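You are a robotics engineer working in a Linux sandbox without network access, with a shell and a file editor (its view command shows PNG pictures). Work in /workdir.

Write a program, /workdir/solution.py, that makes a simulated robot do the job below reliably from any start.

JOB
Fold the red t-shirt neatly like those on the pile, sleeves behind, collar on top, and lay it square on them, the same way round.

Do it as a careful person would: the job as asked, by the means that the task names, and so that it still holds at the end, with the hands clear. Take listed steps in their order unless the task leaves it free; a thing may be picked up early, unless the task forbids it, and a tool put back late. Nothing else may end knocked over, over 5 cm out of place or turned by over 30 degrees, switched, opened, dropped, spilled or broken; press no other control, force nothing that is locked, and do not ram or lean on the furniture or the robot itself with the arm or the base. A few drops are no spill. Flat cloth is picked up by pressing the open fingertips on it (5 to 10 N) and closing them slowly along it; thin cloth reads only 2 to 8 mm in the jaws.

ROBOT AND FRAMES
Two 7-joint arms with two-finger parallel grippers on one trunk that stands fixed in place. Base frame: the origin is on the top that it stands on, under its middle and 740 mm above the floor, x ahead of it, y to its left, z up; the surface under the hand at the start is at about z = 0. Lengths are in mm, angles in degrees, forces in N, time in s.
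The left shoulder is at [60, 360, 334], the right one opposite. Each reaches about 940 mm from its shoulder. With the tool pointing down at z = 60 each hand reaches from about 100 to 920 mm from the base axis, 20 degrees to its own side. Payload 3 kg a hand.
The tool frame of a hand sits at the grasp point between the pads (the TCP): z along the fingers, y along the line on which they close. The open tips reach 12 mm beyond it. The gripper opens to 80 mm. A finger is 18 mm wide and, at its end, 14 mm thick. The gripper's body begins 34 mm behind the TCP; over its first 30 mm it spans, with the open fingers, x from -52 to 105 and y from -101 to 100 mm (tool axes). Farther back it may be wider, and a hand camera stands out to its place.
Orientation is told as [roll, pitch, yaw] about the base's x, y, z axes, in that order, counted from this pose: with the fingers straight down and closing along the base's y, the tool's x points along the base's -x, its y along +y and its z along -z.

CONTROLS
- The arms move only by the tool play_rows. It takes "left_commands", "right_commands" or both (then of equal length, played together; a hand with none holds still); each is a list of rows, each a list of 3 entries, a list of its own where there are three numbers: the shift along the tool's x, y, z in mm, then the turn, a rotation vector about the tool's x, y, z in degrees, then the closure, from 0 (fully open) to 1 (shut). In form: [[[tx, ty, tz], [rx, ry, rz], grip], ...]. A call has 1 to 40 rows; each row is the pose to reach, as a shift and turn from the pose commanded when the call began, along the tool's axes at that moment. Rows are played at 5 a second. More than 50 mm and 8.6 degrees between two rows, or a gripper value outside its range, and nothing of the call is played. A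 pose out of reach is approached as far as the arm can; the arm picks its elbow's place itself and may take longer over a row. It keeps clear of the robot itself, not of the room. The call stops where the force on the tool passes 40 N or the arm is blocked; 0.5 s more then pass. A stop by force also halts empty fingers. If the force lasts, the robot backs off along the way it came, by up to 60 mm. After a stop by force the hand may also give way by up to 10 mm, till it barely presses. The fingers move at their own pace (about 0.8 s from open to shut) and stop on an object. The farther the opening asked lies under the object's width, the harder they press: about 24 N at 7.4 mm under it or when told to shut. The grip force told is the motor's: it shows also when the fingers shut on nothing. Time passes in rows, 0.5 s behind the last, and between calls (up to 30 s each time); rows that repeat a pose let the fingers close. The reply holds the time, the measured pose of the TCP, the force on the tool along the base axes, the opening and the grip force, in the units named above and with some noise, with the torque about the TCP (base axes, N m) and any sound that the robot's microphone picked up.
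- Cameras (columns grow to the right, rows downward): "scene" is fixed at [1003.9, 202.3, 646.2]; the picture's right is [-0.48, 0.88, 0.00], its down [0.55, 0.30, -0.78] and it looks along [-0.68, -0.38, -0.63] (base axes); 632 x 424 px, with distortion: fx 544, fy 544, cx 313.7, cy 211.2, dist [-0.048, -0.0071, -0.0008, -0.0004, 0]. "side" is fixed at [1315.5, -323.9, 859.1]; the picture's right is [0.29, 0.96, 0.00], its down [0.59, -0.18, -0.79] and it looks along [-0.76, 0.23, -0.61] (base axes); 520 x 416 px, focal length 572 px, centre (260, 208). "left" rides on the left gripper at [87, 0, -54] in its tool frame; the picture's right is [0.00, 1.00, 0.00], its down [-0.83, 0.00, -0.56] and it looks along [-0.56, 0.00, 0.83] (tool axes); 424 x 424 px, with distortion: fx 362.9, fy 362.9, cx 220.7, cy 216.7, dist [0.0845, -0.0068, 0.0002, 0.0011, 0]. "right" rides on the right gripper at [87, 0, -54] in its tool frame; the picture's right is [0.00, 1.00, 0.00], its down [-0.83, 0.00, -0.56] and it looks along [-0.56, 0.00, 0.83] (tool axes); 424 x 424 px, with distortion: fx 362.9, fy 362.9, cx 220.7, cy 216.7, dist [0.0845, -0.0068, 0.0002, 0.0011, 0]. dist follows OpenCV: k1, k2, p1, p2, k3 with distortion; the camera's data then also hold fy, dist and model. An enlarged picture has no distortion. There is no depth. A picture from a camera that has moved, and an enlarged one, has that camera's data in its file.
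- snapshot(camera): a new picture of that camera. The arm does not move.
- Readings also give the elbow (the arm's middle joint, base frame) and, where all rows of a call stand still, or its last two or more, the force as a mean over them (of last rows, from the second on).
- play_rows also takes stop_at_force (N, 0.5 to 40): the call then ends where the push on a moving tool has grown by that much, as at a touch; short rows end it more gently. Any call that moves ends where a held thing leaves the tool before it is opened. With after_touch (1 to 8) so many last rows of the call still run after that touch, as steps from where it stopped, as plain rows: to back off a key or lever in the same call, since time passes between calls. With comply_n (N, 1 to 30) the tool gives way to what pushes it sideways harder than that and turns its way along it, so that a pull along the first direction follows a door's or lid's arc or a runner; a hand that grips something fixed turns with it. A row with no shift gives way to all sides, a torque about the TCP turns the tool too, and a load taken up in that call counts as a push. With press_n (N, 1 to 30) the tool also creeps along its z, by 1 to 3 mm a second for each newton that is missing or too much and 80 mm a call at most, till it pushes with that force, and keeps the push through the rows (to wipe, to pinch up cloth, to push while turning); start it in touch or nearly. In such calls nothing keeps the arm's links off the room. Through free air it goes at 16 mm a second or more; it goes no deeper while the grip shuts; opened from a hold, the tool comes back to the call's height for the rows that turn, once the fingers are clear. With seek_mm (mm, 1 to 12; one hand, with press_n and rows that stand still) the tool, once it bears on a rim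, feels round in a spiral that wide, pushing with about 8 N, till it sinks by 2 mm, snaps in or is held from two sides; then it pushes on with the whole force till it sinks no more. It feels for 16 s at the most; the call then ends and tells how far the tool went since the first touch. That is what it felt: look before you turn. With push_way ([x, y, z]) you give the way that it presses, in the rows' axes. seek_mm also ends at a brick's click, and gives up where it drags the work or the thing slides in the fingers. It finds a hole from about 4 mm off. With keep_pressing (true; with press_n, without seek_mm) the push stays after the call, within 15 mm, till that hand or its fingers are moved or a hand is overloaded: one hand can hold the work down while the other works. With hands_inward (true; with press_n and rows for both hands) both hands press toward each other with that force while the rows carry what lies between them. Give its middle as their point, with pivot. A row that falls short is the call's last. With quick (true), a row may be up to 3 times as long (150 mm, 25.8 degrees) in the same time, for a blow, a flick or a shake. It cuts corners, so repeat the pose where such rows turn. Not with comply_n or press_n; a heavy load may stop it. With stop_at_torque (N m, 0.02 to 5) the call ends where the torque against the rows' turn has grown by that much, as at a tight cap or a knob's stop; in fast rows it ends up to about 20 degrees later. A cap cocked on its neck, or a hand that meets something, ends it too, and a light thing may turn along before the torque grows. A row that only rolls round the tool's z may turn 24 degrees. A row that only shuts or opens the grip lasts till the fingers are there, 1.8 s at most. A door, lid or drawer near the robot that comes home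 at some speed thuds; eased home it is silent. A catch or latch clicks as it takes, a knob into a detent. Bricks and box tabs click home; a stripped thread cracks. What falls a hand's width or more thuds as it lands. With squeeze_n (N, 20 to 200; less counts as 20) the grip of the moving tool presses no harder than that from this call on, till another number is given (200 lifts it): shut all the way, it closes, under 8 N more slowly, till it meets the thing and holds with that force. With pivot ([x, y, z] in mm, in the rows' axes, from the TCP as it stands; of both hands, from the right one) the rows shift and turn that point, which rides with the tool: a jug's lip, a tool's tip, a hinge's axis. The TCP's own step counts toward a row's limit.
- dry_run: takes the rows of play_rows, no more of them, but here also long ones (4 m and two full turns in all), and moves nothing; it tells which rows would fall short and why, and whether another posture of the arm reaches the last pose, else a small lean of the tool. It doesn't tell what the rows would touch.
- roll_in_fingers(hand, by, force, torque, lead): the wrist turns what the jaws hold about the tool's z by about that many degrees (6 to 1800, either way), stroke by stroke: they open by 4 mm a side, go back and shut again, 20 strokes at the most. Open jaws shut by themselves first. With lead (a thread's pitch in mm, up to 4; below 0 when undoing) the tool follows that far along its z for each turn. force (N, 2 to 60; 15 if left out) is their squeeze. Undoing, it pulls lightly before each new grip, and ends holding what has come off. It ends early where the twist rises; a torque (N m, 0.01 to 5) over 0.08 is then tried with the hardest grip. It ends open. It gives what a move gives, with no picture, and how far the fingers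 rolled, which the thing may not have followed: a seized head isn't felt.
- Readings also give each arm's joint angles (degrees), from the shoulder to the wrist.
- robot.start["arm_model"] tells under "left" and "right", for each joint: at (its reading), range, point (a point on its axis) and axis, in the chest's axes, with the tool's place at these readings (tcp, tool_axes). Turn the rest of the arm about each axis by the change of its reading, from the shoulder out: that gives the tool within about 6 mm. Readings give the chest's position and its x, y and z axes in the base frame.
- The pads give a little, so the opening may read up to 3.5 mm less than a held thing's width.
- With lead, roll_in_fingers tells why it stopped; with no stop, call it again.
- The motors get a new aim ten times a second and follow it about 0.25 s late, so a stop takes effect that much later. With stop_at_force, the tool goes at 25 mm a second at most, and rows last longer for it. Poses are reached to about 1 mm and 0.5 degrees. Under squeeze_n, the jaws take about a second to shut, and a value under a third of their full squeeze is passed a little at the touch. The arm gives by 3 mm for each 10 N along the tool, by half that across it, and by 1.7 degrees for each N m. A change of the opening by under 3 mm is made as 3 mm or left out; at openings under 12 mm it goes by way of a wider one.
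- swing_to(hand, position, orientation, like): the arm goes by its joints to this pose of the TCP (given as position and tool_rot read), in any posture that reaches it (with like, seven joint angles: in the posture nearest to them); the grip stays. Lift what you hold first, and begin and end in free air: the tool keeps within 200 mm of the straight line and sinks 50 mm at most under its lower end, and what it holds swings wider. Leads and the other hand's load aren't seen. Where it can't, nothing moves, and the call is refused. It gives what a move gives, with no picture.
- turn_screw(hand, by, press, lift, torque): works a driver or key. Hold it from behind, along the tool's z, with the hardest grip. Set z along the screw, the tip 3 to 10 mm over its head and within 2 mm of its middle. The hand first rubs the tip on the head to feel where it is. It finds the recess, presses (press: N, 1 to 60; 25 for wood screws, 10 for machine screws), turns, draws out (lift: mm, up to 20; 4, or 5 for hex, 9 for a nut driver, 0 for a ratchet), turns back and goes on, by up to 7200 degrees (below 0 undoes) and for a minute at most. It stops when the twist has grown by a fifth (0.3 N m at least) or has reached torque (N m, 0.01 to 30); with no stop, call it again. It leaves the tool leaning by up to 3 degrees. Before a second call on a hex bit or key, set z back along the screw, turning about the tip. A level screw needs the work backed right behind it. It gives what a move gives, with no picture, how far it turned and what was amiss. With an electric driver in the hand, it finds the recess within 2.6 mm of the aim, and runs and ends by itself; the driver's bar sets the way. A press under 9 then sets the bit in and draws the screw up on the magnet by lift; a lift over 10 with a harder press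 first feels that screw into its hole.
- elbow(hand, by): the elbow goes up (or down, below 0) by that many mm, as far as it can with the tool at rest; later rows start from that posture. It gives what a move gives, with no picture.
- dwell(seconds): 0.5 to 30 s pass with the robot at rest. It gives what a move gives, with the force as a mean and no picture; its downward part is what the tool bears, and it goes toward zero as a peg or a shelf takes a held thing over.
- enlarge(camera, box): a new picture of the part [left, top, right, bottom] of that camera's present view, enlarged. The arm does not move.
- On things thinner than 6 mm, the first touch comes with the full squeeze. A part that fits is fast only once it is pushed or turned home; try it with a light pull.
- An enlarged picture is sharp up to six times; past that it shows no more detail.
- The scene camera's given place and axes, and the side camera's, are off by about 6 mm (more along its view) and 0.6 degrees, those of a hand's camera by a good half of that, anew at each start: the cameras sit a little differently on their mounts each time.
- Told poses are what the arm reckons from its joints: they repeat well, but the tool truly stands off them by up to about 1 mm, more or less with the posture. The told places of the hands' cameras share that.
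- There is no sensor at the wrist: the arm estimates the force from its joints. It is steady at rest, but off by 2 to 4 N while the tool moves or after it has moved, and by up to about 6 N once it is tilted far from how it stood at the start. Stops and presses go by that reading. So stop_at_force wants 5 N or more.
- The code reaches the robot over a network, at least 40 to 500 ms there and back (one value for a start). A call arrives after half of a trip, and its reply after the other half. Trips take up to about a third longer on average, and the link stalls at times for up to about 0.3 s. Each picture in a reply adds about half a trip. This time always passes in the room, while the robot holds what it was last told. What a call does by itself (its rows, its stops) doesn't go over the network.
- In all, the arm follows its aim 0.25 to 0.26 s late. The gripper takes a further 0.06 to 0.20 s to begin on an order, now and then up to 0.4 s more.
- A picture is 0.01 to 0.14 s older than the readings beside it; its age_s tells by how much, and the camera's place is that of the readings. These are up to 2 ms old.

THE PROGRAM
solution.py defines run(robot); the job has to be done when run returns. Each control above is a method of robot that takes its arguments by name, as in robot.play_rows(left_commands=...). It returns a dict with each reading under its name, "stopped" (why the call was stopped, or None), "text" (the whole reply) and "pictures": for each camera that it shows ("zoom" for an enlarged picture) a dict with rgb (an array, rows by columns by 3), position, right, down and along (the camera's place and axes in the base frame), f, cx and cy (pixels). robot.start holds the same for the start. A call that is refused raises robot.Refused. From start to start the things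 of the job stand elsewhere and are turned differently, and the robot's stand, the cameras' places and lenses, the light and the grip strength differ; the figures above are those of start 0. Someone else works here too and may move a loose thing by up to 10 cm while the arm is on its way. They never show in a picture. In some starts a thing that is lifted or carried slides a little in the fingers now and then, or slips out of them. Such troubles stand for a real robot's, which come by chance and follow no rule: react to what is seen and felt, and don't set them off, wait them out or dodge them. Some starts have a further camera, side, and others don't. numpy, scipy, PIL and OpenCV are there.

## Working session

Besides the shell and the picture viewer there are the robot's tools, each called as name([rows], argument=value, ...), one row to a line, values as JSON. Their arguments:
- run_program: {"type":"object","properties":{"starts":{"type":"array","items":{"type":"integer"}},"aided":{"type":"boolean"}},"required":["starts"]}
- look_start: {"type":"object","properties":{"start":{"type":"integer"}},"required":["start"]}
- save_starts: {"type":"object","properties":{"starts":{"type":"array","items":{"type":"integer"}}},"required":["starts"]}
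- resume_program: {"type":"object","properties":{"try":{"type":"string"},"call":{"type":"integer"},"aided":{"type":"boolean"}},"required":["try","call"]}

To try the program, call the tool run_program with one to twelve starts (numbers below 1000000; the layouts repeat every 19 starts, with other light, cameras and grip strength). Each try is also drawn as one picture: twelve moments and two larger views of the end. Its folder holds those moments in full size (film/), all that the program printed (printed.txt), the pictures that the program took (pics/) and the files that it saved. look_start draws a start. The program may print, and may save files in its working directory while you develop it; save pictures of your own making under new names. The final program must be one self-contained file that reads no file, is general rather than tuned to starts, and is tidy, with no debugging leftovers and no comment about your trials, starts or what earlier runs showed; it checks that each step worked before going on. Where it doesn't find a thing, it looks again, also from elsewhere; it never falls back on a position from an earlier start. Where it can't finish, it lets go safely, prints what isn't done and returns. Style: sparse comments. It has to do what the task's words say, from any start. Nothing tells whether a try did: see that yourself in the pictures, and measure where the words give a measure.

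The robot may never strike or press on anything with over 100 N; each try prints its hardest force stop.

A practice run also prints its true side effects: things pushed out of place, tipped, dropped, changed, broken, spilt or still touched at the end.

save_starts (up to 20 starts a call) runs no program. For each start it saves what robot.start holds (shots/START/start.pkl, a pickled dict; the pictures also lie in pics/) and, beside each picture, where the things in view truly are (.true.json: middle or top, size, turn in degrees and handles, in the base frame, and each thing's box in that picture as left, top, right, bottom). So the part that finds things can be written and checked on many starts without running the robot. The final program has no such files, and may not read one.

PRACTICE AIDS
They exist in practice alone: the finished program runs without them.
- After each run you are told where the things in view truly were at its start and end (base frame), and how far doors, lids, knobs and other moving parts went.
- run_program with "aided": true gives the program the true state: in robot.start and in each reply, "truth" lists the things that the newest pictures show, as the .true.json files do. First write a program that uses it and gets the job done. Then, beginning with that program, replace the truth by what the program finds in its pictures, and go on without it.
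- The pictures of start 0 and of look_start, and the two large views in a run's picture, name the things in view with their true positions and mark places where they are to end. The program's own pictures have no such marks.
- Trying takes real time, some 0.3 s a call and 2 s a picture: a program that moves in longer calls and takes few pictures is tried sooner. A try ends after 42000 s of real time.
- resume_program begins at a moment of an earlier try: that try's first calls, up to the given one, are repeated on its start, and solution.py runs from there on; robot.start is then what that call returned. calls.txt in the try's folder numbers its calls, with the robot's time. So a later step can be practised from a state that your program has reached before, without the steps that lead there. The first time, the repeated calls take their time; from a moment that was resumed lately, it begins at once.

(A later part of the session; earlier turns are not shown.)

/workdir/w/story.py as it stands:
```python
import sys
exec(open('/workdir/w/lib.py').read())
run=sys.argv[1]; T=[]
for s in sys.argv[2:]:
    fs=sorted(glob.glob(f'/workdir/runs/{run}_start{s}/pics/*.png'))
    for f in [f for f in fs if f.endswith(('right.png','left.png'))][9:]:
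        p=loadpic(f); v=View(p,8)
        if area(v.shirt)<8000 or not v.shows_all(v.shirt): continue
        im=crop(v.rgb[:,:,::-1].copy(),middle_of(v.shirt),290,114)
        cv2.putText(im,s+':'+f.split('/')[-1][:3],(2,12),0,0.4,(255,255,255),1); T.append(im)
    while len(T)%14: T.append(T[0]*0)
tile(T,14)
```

run_program(starts=[194,195,196,197,198,199,200,201,202,203,208,211], aided=false)

```text
start 194: the program ran to its end; ended at 693 s after 278 calls; force stops 1, the hardest at 54 N; side effects: none; picture: runs/034_start194/film.png
truly, at the start (base frame, mm): small red t-shirt middle [557.0, -6.0, 22.0], its own corners (two of the hem, then the upper outer ends) [[502.0, -11.0, 3.0], [563.0, -2.0, 2.0], [567.0, -76.0, 1.0], [555.0, 117.0, 2.0]], the middle of its top edge [612.0, 11.0, 2.0], 22% lying open; yellow lead middle [395.0, -338.0, 11.0]; folded blue t-shirt middle [618.0, -397.0, 31.0], turned 1.0 degrees; folded green t-shirt middle [615.0, -399.0, 10.0], turned -1.0 degrees; cable board middle [365.0, -380.0, 4.0], turned -90.0 degrees; red lead middle [395.0, -422.0, 11.0]; green lead middle [395.0, 378.0, 11.0]; yellow plug middle [274.0, -317.0, 15.0], turned -90.0 degrees; yellow plug middle [274.0, -359.0, 15.0], turned -90.0 degrees; blue lead middle [395.0, 462.0, 11.0]; lead board middle [365.0, 420.0, 4.0], turned -90.0 degrees; red plug middle [274.0, -401.0, 15.0], turned -90.0 degrees; green plug middle [274.0, 357.0, 15.0], turned -90.0 degrees; red plug middle [274.0, -443.0, 15.0], turned -90.0 degrees; green plug middle [274.0, 399.0, 15.0], turned -90.0 degrees; blue plug middle [272.0, 441.0, 15.0], turned -90.0 degrees
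truly, at the end (base frame, mm): small red t-shirt middle [621.0, -403.0, 54.0], its own corners (two of the hem, then the upper outer ends) [[588.0, -309.0, 58.0], [658.0, -315.0, 52.0], [694.0, -418.0, 53.0], [545.0, -408.0, 51.0]], the middle of its top edge [623.0, -298.0, 43.0], 27% lying open; blue lead middle [395.0, 462.0, 11.0]; red lead middle [395.0, -422.0, 11.0]; lead board middle [365.0, 420.0, 4.0], turned -90.0 degrees; green lead middle [395.0, 378.0, 11.0]; cable board middle [365.0, -380.0, 4.0], turned -90.0 degrees; blue plug middle [272.0, 483.0, 15.0], turned -90.0 degrees; red plug middle [274.0, -443.0, 15.0], turned -90.0 degrees; blue plug middle [272.0, 441.0, 15.0], turned -90.0 degrees; yellow lead middle [395.0, -338.0, 11.0]; red plug middle [274.0, -401.0, 15.0], turned -90.0 degrees; green plug middle [274.0, 399.0, 15.0], turned -90.0 degrees; folded blue t-shirt middle [618.0, -397.0, 31.0], turned 1.0 degrees; yellow plug middle [274.0, -359.0, 15.0], turned -90.0 degrees; green plug middle [274.0, 357.0, 15.0], turned -90.0 degrees; folded green t-shirt middle [615.0, -399.0, 10.0], turned -1.0 degrees

start 195: the program ran to its end; ended at 708 s after 278 calls; force stops 1, the hardest at 48 N; side effects: none; picture: runs/034_start195/film.png
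truly, at the start (base frame, mm): small red t-shirt middle [584.0, 42.0, 22.0], its own corners (two of the hem, then the upper outer ends) [[534.0, 18.0, 3.0], [588.0, 48.0, 2.0], [617.0, -20.0, 1.0], [538.0, 156.0, 2.0]], the middle of its top edge [629.0, 78.0, 2.0], 22% lying open; folded blue t-shirt middle [568.0, -397.0, 31.0], turned 1.0 degrees; yellow lead middle [345.0, -338.0, 11.0]; folded green t-shirt middle [565.0, -399.0, 10.0], turned -1.0 degrees; red lead middle [345.0, -422.0, 11.0]; cable board middle [315.0, -380.0, 4.0], turned -90.0 degrees; yellow plug middle [224.0, -317.0, 15.0], turned -90.0 degrees; green lead middle [345.0, 378.0, 11.0]; yellow plug middle [224.0, -359.0, 15.0], turned -90.0 degrees; red plug middle [224.0, -401.0, 15.0], turned -90.0 degrees
truly, at the end (base frame, mm): small red t-shirt middle [562.0, -397.0, 55.0], its own corners (two of the hem, then the upper outer ends) [[524.0, -316.0, 54.0], [617.0, -311.0, 56.0], [609.0, -394.0, 55.0], [486.0, -391.0, 51.0]], the middle of its top edge [570.0, -285.0, 42.0], 27% lying open; blue lead middle [345.0, 462.0, 11.0]; red lead middle [345.0, -422.0, 11.0]; folded blue t-shirt middle [568.0, -397.0, 31.0], turned 1.0 degrees; green lead middle [345.0, 378.0, 11.0]; lead board middle [315.0, 420.0, 4.0], turned -90.0 degrees; folded green t-shirt middle [565.0, -399.0, 10.0], turned -1.0 degrees; cable board middle [315.0, -380.0, 4.0], turned -90.0 degrees; yellow lead middle [345.0, -338.0, 11.0]; blue plug middle [222.0, 483.0, 15.0], turned -90.0 degrees; red plug middle [224.0, -443.0, 15.0], turned -90.0 degrees; blue plug middle [222.0, 441.0, 15.0], turned -90.0 degrees; red plug middle [224.0, -401.0, 15.0], turned -90.0 degrees; green plug middle [224.0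, 399.0, 15.0], turned -90.0 degrees; yellow plug middle [224.0, -359.0, 15.0], turned -90.0 degrees; green plug middle [224.0, 357.0, 15.0], turned -90.0 degrees

start 196: the program ran to its end; ended at 360 s after 141 calls; force stops 0; side effects: none; picture: runs/034_start196/film.png
truly, at the start (base frame, mm): small red t-shirt middle [547.0, -208.0, 22.0], its own corners (two of the hem, then the upper outer ends) [[501.0, -239.0, 3.0], [550.0, -202.0, 2.0], [590.0, -264.0, 1.0], [485.0, -102.0, 2.0]], the middle of its top edge [587.0, -166.0, 2.0], 22% lying open; green lead middle [345.0, 228.0, 11.0]; folded blue t-shirt middle [568.0, -547.0, 31.0], turned 1.0 degrees; folded green t-shirt middle [565.0, -549.0, 10.0], turned -1.0 degrees; blue lead middle [345.0, 312.0, 11.0]; lead board middle [315.0, 270.0, 4.0], turned -90.0 degrees; yellow lead middle [345.0, -488.0, 11.0]; green plug middle [224.0, 207.0, 15.0], turned -90.0 degrees; green plug middle [224.0, 249.0, 15.0], turned -90.0 degrees; red lead middle [345.0, -572.0, 11.0]; cable board middle [315.0, -530.0, 4.0], turned -90.0 degrees; blue plug middle [222.0, 291.0, 15.0], turned -90.0 degrees
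truly, at the end (base frame, mm): small red t-shirt middle [570.0, -551.0, 53.0], its own corners (two of the hem, then the upper outer ends) [[538.0, -477.0, 51.0], [612.0, -467.0, 50.0], [651.0, -540.0, 58.0], [488.0, -538.0, 57.0]], the middle of its top edge [581.0, -435.0, 43.0], 29% lying open; yellow lead middle [345.0, -488.0, 11.0]; folded blue t-shirt middle [568.0, -547.0, 31.0], turned 1.0 degrees; red lead middle [345.0, -572.0, 11.0]; cable board middle [315.0, -530.0, 4.0], turned -90.0 degrees; folded green t-shirt middle [565.0, -549.0, 10.0], turned -1.0 degrees; yellow plug middle [224.0, -509.0, 15.0], turned -90.0 degrees; blue lead middle [345.0, 312.0, 11.0]; yellow plug middle [224.0, -467.0, 15.0], turned -90.0 degrees; red plug middle [224.0, -551.0, 15.0], turned -90.0 degrees; red plug middle [224.0, -593.0, 15.0], turned -90.0 degrees; blue plug middle [222.0, 333.0, 15.0], turned -90.0 degrees; lead board middle [315.0, 270.0, 4.0], turned -90.0 degrees; green lead middle [345.0, 228.0, 11.0]; blue plug middle [222.0, 291.0, 15.0], turned -90.0 degrees; green plug middle [224.0, 249.0, 15.0], turned -90.0 degrees

start 197: the program ran to its end; ended at 801 s after 309 calls; force stops 3, the hardest at 60 N; side effects: none; picture: runs/034_start197/film.png
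truly, at the start (base frame, mm): small red t-shirt middle [585.0, -89.0, 22.0], its own corners (two of the hem, then the upper outer ends) [[531.0, -103.0, 3.0], [590.0, -85.0, 2.0], [605.0, -157.0, 1.0], [564.0, 32.0, 2.0]], the middle of its top edge [636.0, -64.0, 2.0], 22% lying open; yellow lead middle [395.0, -488.0, 11.0]; yellow plug middle [274.0, -467.0, 15.0], turned -90.0 degrees; cable board middle [365.0, -530.0, 4.0], turned -90.0 degrees; red lead middle [395.0, -572.0, 11.0]; yellow plug middle [274.0, -509.0, 15.0], turned -90.0 degrees; folded blue t-shirt middle [621.0, -550.0, 31.0], turned 3.0 degrees; red plug middle [274.0, -551.0, 15.0], turned -90.0 degrees; green lead middle [395.0, 228.0, 11.0]; folded green t-shirt middle [617.0, -551.0, 10.0], turned 0.0 degrees; red plug middle [274.0, -593.0, 15.0], turned -90.0 degrees; lead board middle [365.0, 270.0, 4.0], turned -90.0 degrees; blue lead middle [395.0, 312.0, 11.0]; green plug middle [274.0, 207.0, 15.0], turned -90.0 degrees; green plug middle [274.0, 249.0, 15.0], turned -90.0 degrees
truly, at the end (base frame, mm): small red t-shirt middle [625.0, -558.0, 55.0], its own corners (two of the hem, then the upper outer ends) [[594.0, -476.0, 52.0], [649.0, -484.0, 51.0], [676.0, -560.0, 55.0], [564.0, -518.0, 52.0]], the middle of its top edge [645.0, -444.0, 43.0], 27% lying open; yellow lead middle [395.0, -488.0, 11.0]; red lead middle [395.0, -572.0, 11.0]; cable board middle [365.0, -530.0, 4.0], turned -90.0 degrees; yellow plug middle [274.0, -509.0, 15.0], turned -90.0 degrees; yellow plug middle [274.0, -467.0, 15.0], turned -90.0 degrees; red plug middle [274.0, -551.0, 15.0], turned -90.0 degrees; folded blue t-shirt middle [621.0, -550.0, 31.0], turned 3.0 degrees;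 red plug middle [274.0, -593.0, 15.0], turned -90.0 degrees; blue lead middle [395.0, 312.0, 11.0]; folded green t-shirt middle [617.0, -551.0, 10.0], turned 0.0 degrees; blue plug middle [272.0, 333.0, 15.0], turned -90.0 degrees; lead board middle [365.0, 270.0, 4.0], turned -90.0 degrees; blue plug middle [272.0, 291.0, 15.0], turned -90.0 degrees; green lead middle [395.0, 228.0, 11.0]; green plug middle [274.0, 249.0, 15.0], turned -90.0 degrees

start 198: the program ran to its end; ended at 406 s after 147 calls; force stops 0; side effects: none; picture: runs/034_start198/film.png
truly, at the start (base frame, mm): small red t-shirt middle [547.0, -96.0, 22.0], its own corners (two of the hem, then the upper outer ends) [[494.0, -114.0, 3.0], [551.0, -90.0, 2.0], [573.0, -160.0, 1.0], [514.0, 23.0, 2.0]], the middle of its top edge [596.0, -65.0, 2.0], 22% lying open; yellow lead middle [395.0, -488.0, 11.0]; folded blue t-shirt middle [619.0, -557.0, 31.0], turned 1.0 degrees; cable board middle [365.0, -530.0, 4.0], turned -90.0 degrees; green lead middle [395.0, 228.0, 11.0]; folded green t-shirt middle [616.0, -558.0, 10.0], turned -1.0 degrees; red lead middle [395.0, -572.0, 11.0]; yellow plug middle [274.0, -467.0, 15.0], turned -90.0 degrees; blue lead middle [395.0, 312.0, 11.0]; yellow plug middle [274.0, -509.0, 15.0], turned -90.0 degrees; lead board middle [365.0, 270.0, 4.0], turned -90.0 degrees; red plug middle [274.0, -551.0, 15.0], turned -90.0 degrees
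truly, at the end (base frame, mm): small red t-shirt middle [618.0, -563.0, 54.0], its own corners (two of the hem, then the upper outer ends) [[574.0, -507.0, 53.0], [650.0, -484.0, 49.0], [619.0, -555.0, 46.0], [656.0, -520.0, 55.0]], the middle of its top edge [627.0, -449.0, 43.0], 29% lying open; yellow lead middle [395.0, -488.0, 11.0]; red lead middle [395.0, -572.0, 11.0]; cable board middle [365.0, -530.0, 4.0], turned -90.0 degrees; yellow plug middle [274.0, -509.0, 15.0], turned -90.0 degrees; yellow plug middle [274.0, -467.0, 15.0], turned -90.0 degrees; red plug middle [274.0, -551.0, 15.0], turned -90.0 degrees; folded blue t-shirt middle [619.0, -557.0, 31.0], turned 1.0 degrees; red plug middle [274.0, -593.0, 15.0], turned -90.0 degrees; blue lead middle [395.0, 312.0, 11.0]; folded green t-shirt middle [616.0, -558.0, 10.0], turned -1.0 degrees; blue plug middle [272.0, 333.0, 15.0], turned -90.0 degrees; lead board middle [365.0, 270.0, 4.0], turned -90.0 degrees; blue plug middle [272.0, 291.0, 15.0], turned -90.0 degrees; green lead middle [395.0, 228.0, 11.0]; green plug middle [274.0, 249.0, 15.0], turned -90.0 degrees

start 199: the program ran to its end; ended at 416 s after 151 calls; force stops 0; side effects: none; picture: runs/034_start199/film.png
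truly, at the start (base frame, mm): small red t-shirt middle [582.0, -169.0, 22.0], its own corners (two of the hem, then the upper outer ends) [[533.0, -195.0, 3.0], [586.0, -163.0, 2.0], [618.0, -230.0, 1.0], [533.0, -56.0, 2.0]], the middle of its top edge [626.0, -132.0, 2.0], 22% lying open; yellow lead middle [395.0, -488.0, 11.0]; yellow plug middle [274.0, -467.0, 15.0], turned -90.0 degrees; cable board middle [365.0, -530.0, 4.0], turned -90.0 degrees; green lead middle [395.0, 228.0, 11.0]; folded blue t-shirt middle [621.0, -556.0, 31.0], turned 0.0 degrees; red lead middle [395.0, -572.0, 11.0]; yellow plug middle [274.0, -509.0, 15.0], turned -90.0 degrees; folded green t-shirt middle [618.0, -557.0, 10.0], turned -3.0 degrees; blue lead middle [395.0, 312.0, 11.0]; red plug middle [274.0, -551.0, 15.0], turned -90.0 degrees; lead board middle [365.0, 270.0, 4.0], turned -90.0 degrees; red plug middle [274.0, -593.0, 15.0], turned -90.0 degrees
truly, at the end (base frame, mm): small red t-shirt middle [622.0, -561.0, 54.0], its own corners (two of the hem, then the upper outer ends) [[588.0, -477.0, 57.0], [646.0, -496.0, 53.0], [658.0, -558.0, 51.0], [540.0, -571.0, 57.0]], the middle of its top edge [630.0, -448.0, 43.0], 27% lying open; yellow lead middle [395.0, -488.0, 11.0]; red lead middle [395.0, -572.0, 11.0]; cable board middle [365.0, -530.0, 4.0], turned -90.0 degrees; yellow plug middle [274.0, -509.0, 15.0], turned -90.0 degrees; yellow plug middle [274.0, -467.0, 15.0], turned -90.0 degrees; red plug middle [274.0, -551.0, 15.0], turned -90.0 degrees; folded blue t-shirt middle [621.0, -556.0, 31.0], turned 0.0 degrees; red plug middle [274.0, -593.0, 15.0], turned -90.0 degrees; blue lead middle [395.0, 312.0, 11.0]; folded green t-shirt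 middle [618.0, -557.0, 10.0], turned -3.0 degrees; blue plug middle [272.0, 333.0, 15.0], turned -90.0 degrees; lead board middle [365.0, 270.0, 4.0], turned -90.0 degrees; blue plug middle [272.0, 291.0, 15.0], turned -90.0 degrees; green lead middle [395.0, 228.0, 11.0]; green plug middle [274.0, 249.0, 15.0], turned -90.0 degrees

start 200: the program ran to its end; ended at 545 s after 200 calls; force stops 0; side effects: none; picture: runs/034_start200/film.png
truly, at the start (base frame, mm): small red t-shirt middle [337.0, 8.0, 22.0], its own corners (two of the hem, then the upper outer ends) [[335.0, -47.0, 3.0], [333.0, 15.0, 2.0], [407.0, 11.0, 1.0], [214.0, 20.0, 2.0]], the middle of its top edge [325.0, 65.0, 2.0], 22% lying open; folded blue t-shirt middle [659.0, -278.0, 31.0], turned 47.0 degrees; folded green t-shirt middle [658.0, -282.0, 10.0], turned 44.0 degrees; yellow lead middle [448.0, -384.0, 11.0]; red lead middle [507.0, -443.0, 11.0]; cable board middle [456.0, -435.0, 4.0], turned -45.0 degrees; yellow plug middle [348.0, -454.0, 15.0], turned -45.0 degrees; yellow plug middle [377.0, -484.0, 15.0], turned -45.0 degrees; red plug middle [407.0, -514.0, 15.0], turned -45.0 degrees
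truly, at the end (base frame, mm): small red t-shirt middle [668.0, -276.0, 54.0], its own corners (two of the hem, then the upper outer ends) [[575.0, -253.0, 56.0], [629.0, -188.0, 53.0], [713.0, -229.0, 51.0], [611.0, -314.0, 51.0]], the middle of its top edge [604.0, -186.0, 43.0], 27% lying open; red plug middle [407.0, -514.0, 15.0], turned -45.0 degrees; red plug middle [437.0, -543.0, 15.0], turned -45.0 degrees; yellow plug middle [377.0, -484.0, 15.0], turned -45.0 degrees; yellow plug middle [348.0, -454.0, 15.0], turned -45.0 degrees; cable board middle [456.0, -435.0, 4.0], turned -45.0 degrees; red lead middle [507.0, -443.0, 11.0]; yellow lead middle [448.0, -384.0, 11.0]; folded blue t-shirt middle [659.0, -278.0, 31.0], turned 47.0 degrees; folded green t-shirt middle [658.0, -282.0, 10.0], turned 44.0 degrees

start 201: the program ran to its end; ended at 316 s after 136 calls; force stops 0; side effects: none; picture: runs/034_start201/film.png
truly, at the start (base frame, mm): small red t-shirt middle [576.0, -29.0, 22.0], its own corners (two of the hem, then the upper outer ends) [[529.0, -58.0, 3.0], [579.0, -23.0, 2.0], [616.0, -86.0, 1.0], [518.0, 80.0, 2.0]], the middle of its top edge [617.0, 12.0, 2.0], 22% lying open; folded blue t-shirt middle [618.0, -397.0, 31.0], turned 1.0 degrees; folded green t-shirt middle [615.0, -399.0, 10.0], turned -1.0 degrees; green lead middle [395.0, 378.0, 11.0]; yellow lead middle [395.0, -338.0, 11.0]; lead board middle [365.0, 420.0, 4.0], turned -90.0 degrees; blue lead middle [395.0, 462.0, 11.0]; green plug middle [274.0, 357.0, 15.0], turned -90.0 degrees; red lead middle [395.0, -422.0, 11.0]; cable board middle [365.0, -380.0, 4.0], turned -90.0 degrees; green plug middle [274.0, 399.0, 15.0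], turned -90.0 degrees; blue plug middle [272.0, 441.0, 15.0], turned -90.0 degrees; blue plug middle [272.0, 483.0, 15.0], turned -90.0 degrees; yellow plug middle [274.0, -317.0, 15.0], turned -90.0 degrees; yellow plug middle [274.0, -359.0, 15.0], turned -90.0 degrees; red plug middle [274.0, -401.0, 15.0], turned -90.0 degrees
truly, at the end (base frame, mm): small red t-shirt middle [614.0, -402.0, 54.0], its own corners (two of the hem, then the upper outer ends) [[586.0, -320.0, 50.0], [643.0, -324.0, 55.0], [683.0, -375.0, 53.0], [541.0, -399.0, 51.0]], the middle of its top edge [614.0, -294.0, 43.0], 28% lying open; blue lead middle [395.0, 462.0, 11.0]; red lead middle [395.0, -422.0, 11.0]; lead board middle [365.0, 420.0, 4.0], turned -90.0 degrees; green lead middle [395.0, 378.0, 11.0]; cable board middle [365.0, -380.0, 4.0], turned -90.0 degrees; blue plug middle [272.0, 483.0, 15.0], turned -90.0 degrees; red plug middle [274.0, -443.0, 15.0], turned -90.0 degrees; blue plug middle [272.0, 441.0, 15.0], turned -90.0 degrees; yellow lead middle [395.0, -338.0, 11.0]; red plug middle [274.0, -401.0, 15.0], turned -90.0 degrees; green plug middle [274.0, 399.0, 15.0], turned -90.0 degrees; folded blue t-shirt middle [618.0, -397.0, 31.0], turned 1.0 degrees; yellow plug middle [274.0, -359.0, 15.0], turned -90.0 degrees; folded green t-shirt middle [615.0, -399.0, 10.0], turned -1.0 degrees; green plug middle [274.0, 357.0, 15.0], turned -90.0 degrees

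start 202: the program ran to its end; ended at 355 s after 137 calls; force stops 1, the hardest at 52 N; side effects: none; picture: runs/034_start202/film.png
truly, at the start (base frame, mm): small red t-shirt middle [567.0, -66.0, 22.0], its own corners (two of the hem, then the upper outer ends) [[514.0, -82.0, 3.0], [572.0, -61.0, 2.0], [591.0, -132.0, 1.0], [540.0, 54.0, 2.0]], the middle of its top edge [618.0, -38.0, 2.0], 22% lying open; folded blue t-shirt middle [572.0, -468.0, 31.0], turned 1.0 degrees; folded green t-shirt middle [569.0, -470.0, 10.0], turned -2.0 degrees; green lead middle [345.0, 328.0, 11.0]; yellow lead middle [345.0, -388.0, 11.0]; red lead middle [345.0, -472.0, 11.0]
truly, at the end (base frame, mm): small red t-shirt middle [577.0, -477.0, 54.0], its own corners (two of the hem, then the upper outer ends) [[543.0, -400.0, 52.0], [609.0, -419.0, 51.0], [632.0, -483.0, 54.0], [581.0, -442.0, 61.0]], the middle of its top edge [586.0, -359.0, 43.0], 27% lying open; red lead middle [345.0, -472.0, 11.0]; folded blue t-shirt middle [572.0, -468.0, 31.0], turned 1.0 degrees; blue lead middle [345.0, 412.0, 11.0]; yellow lead middle [345.0, -388.0, 11.0]; folded green t-shirt middle [569.0, -470.0, 10.0], turned -2.0 degrees; cable board middle [315.0, -430.0, 4.0], turned -90.0 degrees; lead board middle [315.0, 370.0, 4.0], turned -90.0 degrees; green lead middle [345.0, 328.0, 11.0]; red plug middle [224.0, -493.0, 15.0], turned -90.0 degrees; red plug middle [224.0, -451.0, 15.0], turned -90.0 degrees; blue plug middle [222.0, 433.0, 15.0], turned -90.0 degrees; yellow plug middle [224.0, -409.0, 15.0], turned -90.0 degrees; blue plug middle [222.0, 391.0, 15.0], turned -90.0 degrees; yellow plug middle [224.0, -367.0, 15.0], turned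 -90.0 degrees; green plug middle [224.0, 349.0, 15.0], turned -90.0 degrees

start 203: the program ran to its end; ended at 638 s after 247 calls; force stops 1, the hardest at 50 N; side effects: none; picture: runs/034_start203/film.png
truly, at the start (base frame, mm): small red t-shirt middle [550.0, -97.0, 22.0], its own corners (two of the hem, then the upper outer ends) [[494.0, -100.0, 3.0], [556.0, -93.0, 2.0], [556.0, -167.0, 1.0], [553.0, 26.0, 2.0]], the middle of its top edge [605.0, -82.0, 2.0], 22% lying open; folded blue t-shirt middle [568.0, -547.0, 31.0], turned 1.0 degrees; folded green t-shirt middle [565.0, -549.0, 10.0], turned -1.0 degrees; yellow lead middle [345.0, -488.0, 11.0]; green lead middle [345.0, 228.0, 11.0]; red lead middle [345.0, -572.0, 11.0]; cable board middle [315.0, -530.0, 4.0], turned -90.0 degrees; lead board middle [315.0, 270.0, 4.0], turned -90.0 degrees; blue lead middle [345.0, 312.0, 11.0]; yellow plug middle [224.0, -467.0, 15.0], turned -90.0 degrees; yellow plug middle [224.0, -509.0, 15.0], turned -90.0 degrees
truly, at the end (base frame, mm): small red t-shirt middle [561.0, -557.0, 54.0], its own corners (two of the hem, then the upper outer ends) [[533.0, -469.0, 52.0], [596.0, -467.0, 51.0], [587.0, -557.0, 46.0], [495.0, -557.0, 53.0]], the middle of its top edge [561.0, -443.0, 43.0], 28% lying open; yellow lead middle [345.0, -488.0, 11.0]; folded blue t-shirt middle [568.0, -547.0, 31.0], turned 1.0 degrees; red lead middle [345.0, -572.0, 11.0]; cable board middle [315.0, -530.0, 4.0], turned -90.0 degrees; folded green t-shirt middle [565.0, -549.0, 10.0], turned -1.0 degrees; yellow plug middle [224.0, -509.0, 15.0], turned -90.0 degrees; blue lead middle [345.0, 312.0, 11.0]; yellow plug middle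 [224.0, -467.0, 15.0], turned -90.0 degrees; red plug middle [224.0, -551.0, 15.0], turned -90.0 degrees; red plug middle [224.0, -593.0, 15.0], turned -90.0 degrees; blue plug middle [222.0, 333.0, 15.0], turned -90.0 degrees; lead board middle [315.0, 270.0, 4.0], turned -90.0 degrees; green lead middle [345.0, 228.0, 11.0]; blue plug middle [222.0, 291.0, 15.0], turned -90.0 degrees; green plug middle [224.0, 249.0, 15.0], turned -90.0 degrees

start 208: the program ran to its end; ended at 1165 s after 418 calls; force stops 0; side effects: none; picture: runs/034_start208/film.png
truly, at the start (base frame, mm): small red t-shirt middle [356.0, -17.0, 22.0], its own corners (two of the hem, then the upper outer ends) [[357.0, -73.0, 3.0], [352.0, -11.0, 2.0], [426.0, -12.0, 1.0], [233.0, -11.0, 2.0]], the middle of its top edge [342.0, 39.0, 2.0], 22% lying open; folded blue t-shirt middle [647.0, -268.0, 31.0], turned 46.0 degrees; folded green t-shirt middle [646.0, -271.0, 10.0], turned 44.0 degrees; yellow lead middle [448.0, -384.0, 11.0]; red lead middle [507.0, -443.0, 11.0]; cable board middle [456.0, -435.0, 4.0], turned -45.0 degrees
truly, at the end (base frame, mm): small red t-shirt middle [652.0, -268.0, 55.0], its own corners (two of the hem, then the upper outer ends) [[562.0, -242.0, 61.0], [622.0, -192.0, 52.0], [702.0, -210.0, 53.0], [593.0, -260.0, 50.0]], the middle of its top edge [586.0, -191.0, 43.0], 27% lying open; red plug middle [407.0, -514.0, 15.0], turned -45.0 degrees; red plug middle [437.0, -543.0, 15.0], turned -45.0 degrees; yellow plug middle [377.0, -484.0, 15.0], turned -45.0 degrees; yellow plug middle [348.0, -454.0, 15.0], turned -45.0 degrees; cable board middle [456.0, -435.0, 4.0], turned -45.0 degrees; red lead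 middle [507.0, -443.0, 11.0]; yellow lead middle [448.0, -384.0, 11.0]; folded blue t-shirt middle [647.0, -268.0, 31.0], turned 46.0 degrees; folded green t-shirt middle [646.0, -271.0, 10.0], turned 44.0 degrees

start 211: the program ran to its end; ended at 604 s after 227 calls; force stops 4, the hardest at 57 N; side effects: none; picture: runs/034_start211/film.png
truly, at the start (base frame, mm): small red t-shirt middle [326.0, 18.0, 22.0], its own corners (two of the hem, then the upper outer ends) [[320.0, -37.0, 3.0], [323.0, 25.0, 2.0], [396.0, 15.0, 1.0], [204.0, 39.0, 2.0]], the middle of its top edge [319.0, 76.0, 2.0], 22% lying open; folded blue t-shirt middle [647.0, -268.0, 31.0], turned 46.0 degrees; folded green t-shirt middle [646.0, -271.0, 10.0], turned 44.0 degrees; yellow lead middle [448.0, -384.0, 11.0]; red lead middle [507.0, -443.0, 11.0]; cable board middle [456.0, -435.0, 4.0], turned -45.0 degrees; yellow plug middle [348.0, -454.0, 15.0], turned -45.0 degrees
truly, at the end (base frame, mm): small red t-shirt middle [653.0, -276.0, 54.0], its own corners (two of the hem, then the upper outer ends) [[565.0, -270.0, 54.0], [635.0, -182.0, 48.0], [634.0, -248.0, 46.0], [601.0, -337.0, 58.0]], the middle of its top edge [577.0, -192.0, 43.0], 29% lying open; red plug middle [407.0, -514.0, 15.0], turned -45.0 degrees; red plug middle [437.0, -543.0, 15.0], turned -45.0 degrees; yellow plug middle [377.0, -484.0, 15.0], turned -45.0 degrees; yellow plug middle [348.0, -454.0, 15.0], turned -45.0 degrees; cable board middle [456.0, -435.0, 4.0], turned -45.0 degrees; red lead middle [507.0, -443.0, 11.0]; yellow lead middle [448.0, -384.0, 11.0]; folded blue t-shirt middle [647.0, -268.0, 31.0], turned 46.0 degrees; folded green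 t-shirt middle [646.0, -271.0, 10.0], turned 44.0 degrees
```

```bash
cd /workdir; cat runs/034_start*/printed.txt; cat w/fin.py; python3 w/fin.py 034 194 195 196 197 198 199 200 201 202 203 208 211
```

```text
import sys
exec(open('/workdir/w/lib.py').read())
run=sys.argv[1]; starts=[int(a) for a in sys.argv[2:]]
T=[]
for s in starts:
    fs=sorted(glob.glob(f'/workdir/runs/{run}_start{s}/pics/*.png'))
    fs=[f for f in fs if f.endswith(('right.png','left.png'))]
    p=loadpic(fs[-1]); v=View(p,54)
    ang=heading(GRID[v.shirt].mean(0)-GRID[v.chest()].mean(0))
    k=Packet(v.shirt,ang)
    # last picture with the bare pile
    for f in fs[::-1][1:]:
        q=View(loadpic(f),PILE_TOP-8)
        if q.shows_all(q.pile) and area(q.pile)>33000 and loadpic(f)['position'][2]<560: break
    P=Packet(q.pile)
    b=Frame(P.middle,P.angle).local(outline(k.mask)[0])
    e=np.r_[-b.min(0),b.max(0)]-np.r_[189,229,189,229]/2
    neck=length((k.local(GRID)-[0,k.size[1]])/[68,78])<1
    print(s,'size',k.size.round(),'full %.2f bulge %.1f'%(k.fullness,k.bulge()),'turn %.1f'%wrap(k.angle-P.angle),'edges L,foot,R,top',e.round(),'chest x %.0f'%k.local(middle_of(v.chest()))[0],'rough %.1f %.1f'%(v.roughness(~neck&(depth_in(v.shirt)>14)),v.roughness(neck)))
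    F=Frame(P.middle,P.angle)
    g=F.place(np.dstack(np.meshgrid(np.linspace(-150,150,400),np.linspace(165,-165,440))))
    im=ortho([p],g,54)
    cv2.putText(im,str(s),(5,20),0,0.7,(255,255,255),2)
    T.append(im)
tile(T,4)
194 size [196. 223.] full 0.92 bulge 4.4 turn -2.0 edges L,foot,R,top [-1. -1.  6. -1.] chest x -4 rough 1.9 5.4
195 size [188. 227.] full 0.90 bulge 6.9 turn -1.7 edges L,foot,R,top [  4. -13.  -2.   9.] chest x 8 rough 2.1 4.3
196 size [193. 227.] full 0.92 bulge 5.9 turn -1.9 edges L,foot,R,top [-0. -8.  6.  6.] chest x 1 rough 1.8 3.7
197 size [182. 226.] full 0.92 bulge 4.4 turn -7.3 edges L,foot,R,top [-8.  0. 14.  5.] chest x 8 rough 2.0 4.2
198 size [199. 228.] full 0.92 bulge 3.6 turn -1.0 edges L,foot,R,top [ 7. -5.  3.  3.] chest x 4 rough 2.4 5.2
199 size [190. 225.] full 0.91 bulge 5.1 turn -3.4 edges L,foot,R,top [-5. -8. 13.  3.] chest x -2 rough 2.4 4.8
200 size [190. 224.] full 0.89 bulge 7.9 turn -6.4 edges L,foot,R,top [-8. -5. 16.  4.] chest x 14 rough 2.2 4.0
201 size [204. 222.] full 0.90 bulge 4.9 turn -2.2 edges L,foot,R,top [ 6. -8. 12. -0.] chest x 1 rough 1.7 4.5
202 size [189. 234.] full 0.88 bulge 7.0 turn -2.5 edges L,foot,R,top [-10.  -2.  10.   8.] chest x 1 rough 1.8 5.1
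203 size [191. 224.] full 0.92 bulge 2.9 turn 2.0 edges L,foot,R,top [ 7. -4. -6.  1.] chest x -2 rough 1.6 5.0
208 size [192. 224.] full 0.91 bulge 3.6 turn -1.4 edges L,foot,R,top [-11.  -1.  15.  -5.] chest x 1 rough 1.9 5.1
211 size [202. 230.] full 0.91 bulge 3.9 turn -3.6 edges L,foot,R,top [ 5. -2. 13.  1.] chest x 4 rough 2.0 4.5
```

View /workdir/w/a.jpg

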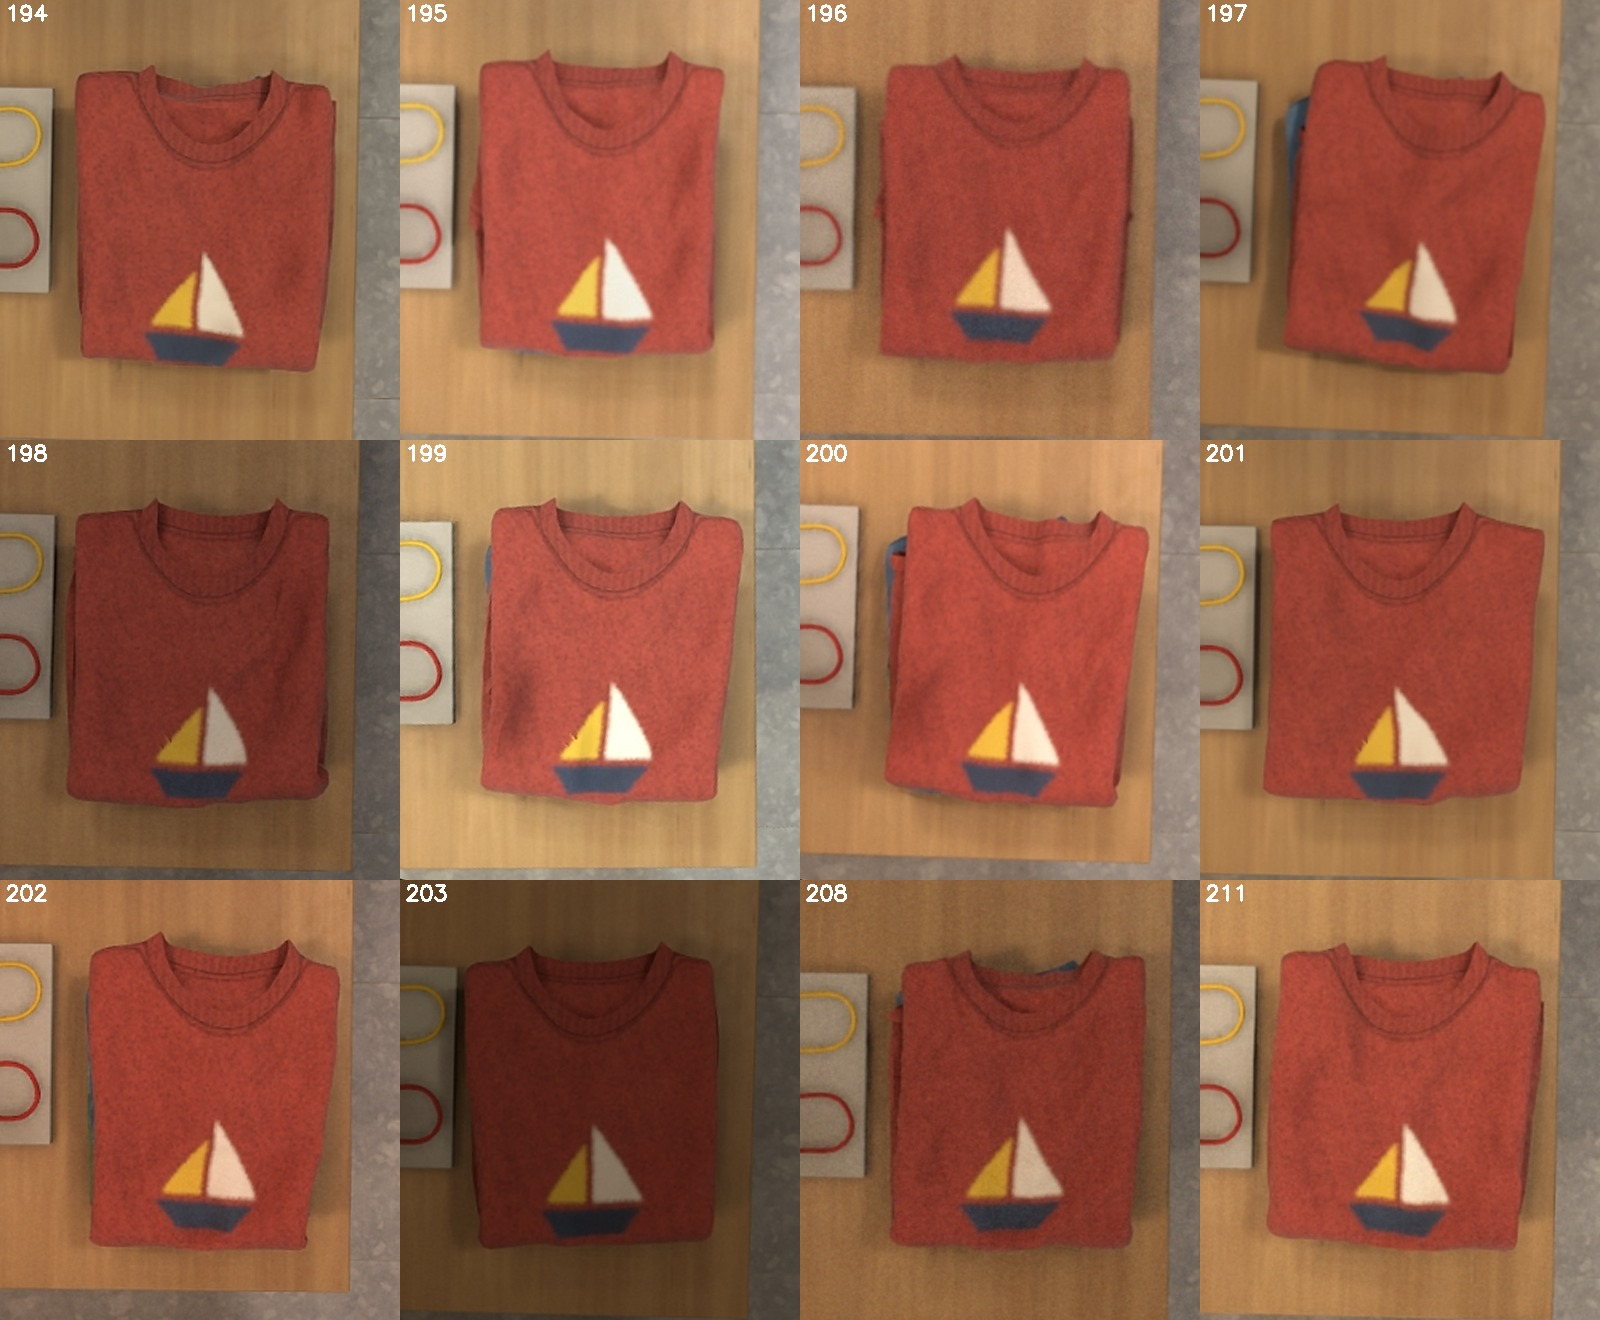

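```bash
cd /workdir; cmp solution.py runs/034_start194/solution.py && echo "same as tried"; grep -nE 'open\(|print\(|pickle|truth|import ' solution.py; grep -n '#' solution.py; cat w/t72.py; timeout 500 python3 w/t72.py 034 194 195 196 197 198 199 200 201 202 203 208 211
```

```text
same as tried
2:import contextlib
3:import functools
4:import itertools
5:import re
7:import cv2
8:import numpy as np
9:from scipy import ndimage
10:from scipy.spatial import cKDTree
11:from scipy.spatial.transform import Rotation
1326:        print(f"Not done: the red shirt does not lie neatly folded on the pile ({reason}).")
13:# A pose is (x, y, z, yaw, pitch, roll, opening) in mm and degrees.
279:# Pictures are redrawn as seen from straight above, on a grid over the table.
431:# The flat shirt: across and up from the middle of its hem, in mm.
437:# From above, the pile looks this much smaller than it is.
639:# A track lists (x, y, z, heading of the closing line) from the pinch, where that heading points into the cloth,
640:# to the release, and last the point where the open fingers leave the cloth.
# all packets just after the half fold: why rejected.  usage RUN starts
exec(open('/workdir/w/lib.py').read())
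class Rb: start=pickle.load(open('/workdir/shots/0/start.pkl','rb'))
j=Job(Rb); j.size=np.array([188.,227]); T=[]
num=lambda f:int(f.split('/')[-1].split('_')[0])
for s in sys.argv[2:]:
    fs=sorted([f for f in glob.glob(f'/workdir/runs/{sys.argv[1]}_start{s}/pics/*.png') if f.endswith(('right.png','left.png'))],key=num)[9:]
    for i,f in enumerate(fs):
        p=loadpic(f)
        if p['position'][2]>540: continue
        v=View(p,12)
        if not v.shows_all(v.shirt) or area(v.chest())<300 or area(v.shirt)>60000: continue
        pv=View(loadpic(fs[i-1]),8)
        if area(pv.shirt)<60000: continue
        k=Packet(v.shirt,heading(GRID[v.shirt].mean(0)-GRID[v.chest()].mean(0)))
        try: j.checked(v,k); e='ok'
        except Untidy as x: e=str(x).split()[-1]
        st=Packet(pv.shirt,k.angle+180)
        neck=length((k.local(GRID)-[0,k.size[1]])/[68,78])<1
        tag=f'{s}:{num(f)}'
        print(tag,e,k.size.round(),'full %.2f bulge %.1f collar %s rough %.1f %.1f'%(k.fullness,k.bulge(),k.collar_offset(),v.roughness(~neck&(depth_in(v.shirt)>14)),v.roughness(neck)),'strip',st.size.round(),st.middle.round(),round(st.angle))
        if e=='ok': continue
        y,x=np.mgrid[135:-135:-1.35,-135:135:1.35]; im=ortho([p],Frame(k.middle,k.angle).place(np.dstack([x,y])),12)
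        im2=ortho([loadpic(fs[i-1])],Frame(st.place([0,st.size[1]-115]),st.angle).place(np.dstack([x,y])),8)
        im=np.hstack([np.clip(a*(190/np.median(a[80:130,60:140,2])),0,255).astype(np.uint8) for a in (im2,im)])
        cv2.putText(im,tag+' '+e,(2,12),0,.5,(255,255,255),1); T.append(im)
tile(T,4)
194:289 ok [193. 230.] full 0.90 bulge 3.6 collar 0 rough 2.1 5.1 strip [186. 444.] [464.  44.] 8
195:131 ok [188. 223.] full 0.89 bulge 4.7 collar 0 rough 1.9 4.5 strip [183. 424.] [412. -28.] -21
195:286 ok [184. 225.] full 0.92 bulge 2.3 collar 0 rough 1.8 4.2 strip [183. 433.] [394.   3.] -53
196:140 ok [185. 230.] full 0.93 bulge 1.2 collar 12 rough 2.8 4.5 strip [187. 440.] [404. -58.] -23
197:153 ok [189. 225.] full 0.87 bulge 6.9 collar 12 rough 2.7 7.7 strip [178. 438.] [436. -40.] -15
197:310 ok [178. 229.] full 0.92 bulge 1.5 collar 4 rough 2.4 5.6 strip [175. 431.] [443. -44.] -13
198:140 ok [202. 229.] full 0.90 bulge 2.7 collar 12 rough 2.6 4.8 strip [192. 443.] [455. -57.] -13
199:144 ok [189. 228.] full 0.93 bulge 1.1 collar 0 rough 1.9 5.0 strip [184. 439.] [452. -37.] -10
200:206 ok [183. 219.] full 0.91 bulge 4.3 collar 8 rough 1.9 3.7 strip [185. 433.] [336. -93.] -41
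201:114 ok [202. 229.] full 0.90 bulge 7.3 collar 4 rough 1.6 4.6 strip [194. 438.] [477.  59.] 12
202:132 ok [186. 235.] full 0.90 bulge 6.5 collar 8 rough 1.8 4.9 strip [178. 434.] [387. -37.] -43
203:142 square [208. 209.] full 0.90 bulge 7.1 collar 16 rough 7.3 15.6 strip [195. 441.] [406. -73.] -23
203:256 ok [189. 226.] full 0.93 bulge 3.3 collar 8 rough 2.5 5.0 strip [185. 435.] [423. -72.] -21
208:169 ok [198. 225.] full 0.87 bulge 4.0 collar 4 rough 3.2 8.3 strip [194. 437.] [331. -84.] -46
208:432 ok [192. 227.] full 0.90 bulge 6.5 collar 12 rough 2.0 4.5 strip [190. 433.] [337. -86.] -44
211:220 ok [198. 235.] full 0.90 bulge 2.9 collar 0 rough 1.7 4.2 strip [189. 442.] [324. -86.] -48
```

```bash
cd /workdir && python3 w/story.py 034 194 195 197 203 208 | tail -8
```

```text
(no output)
```

View /workdir/w/a.jpg

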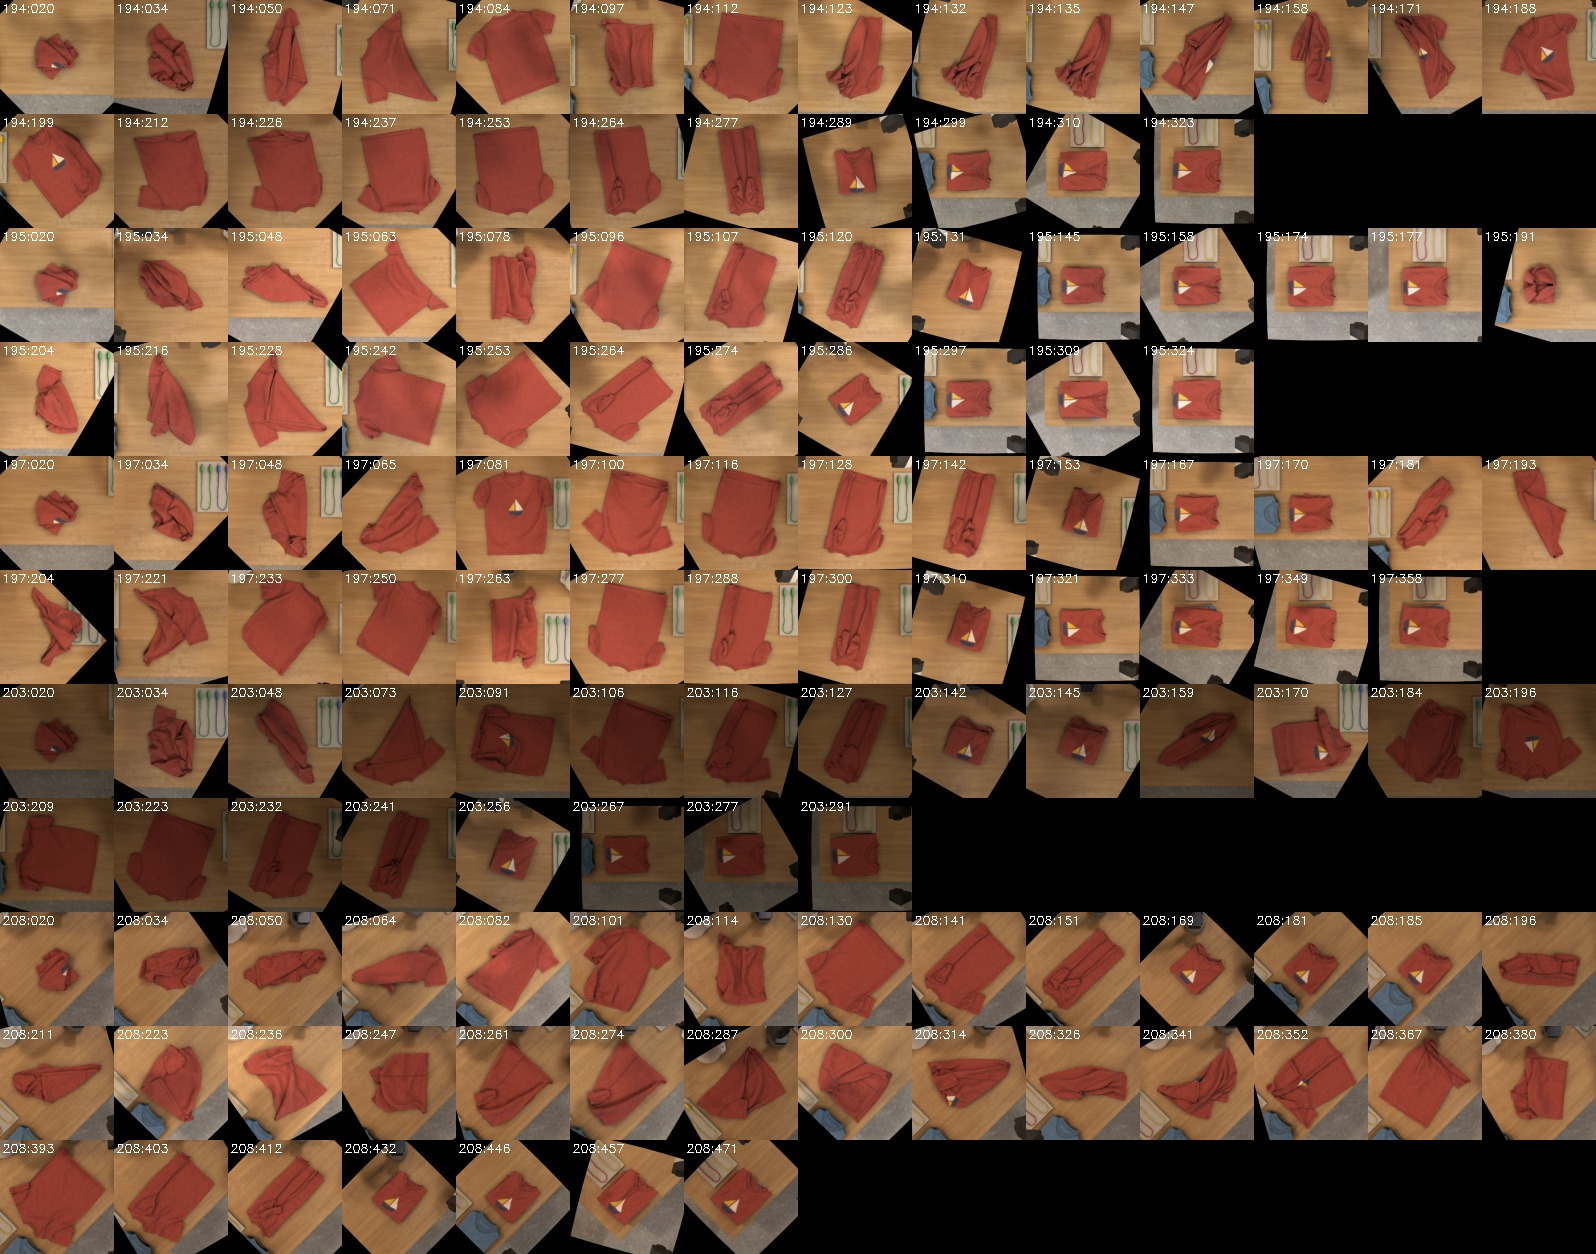

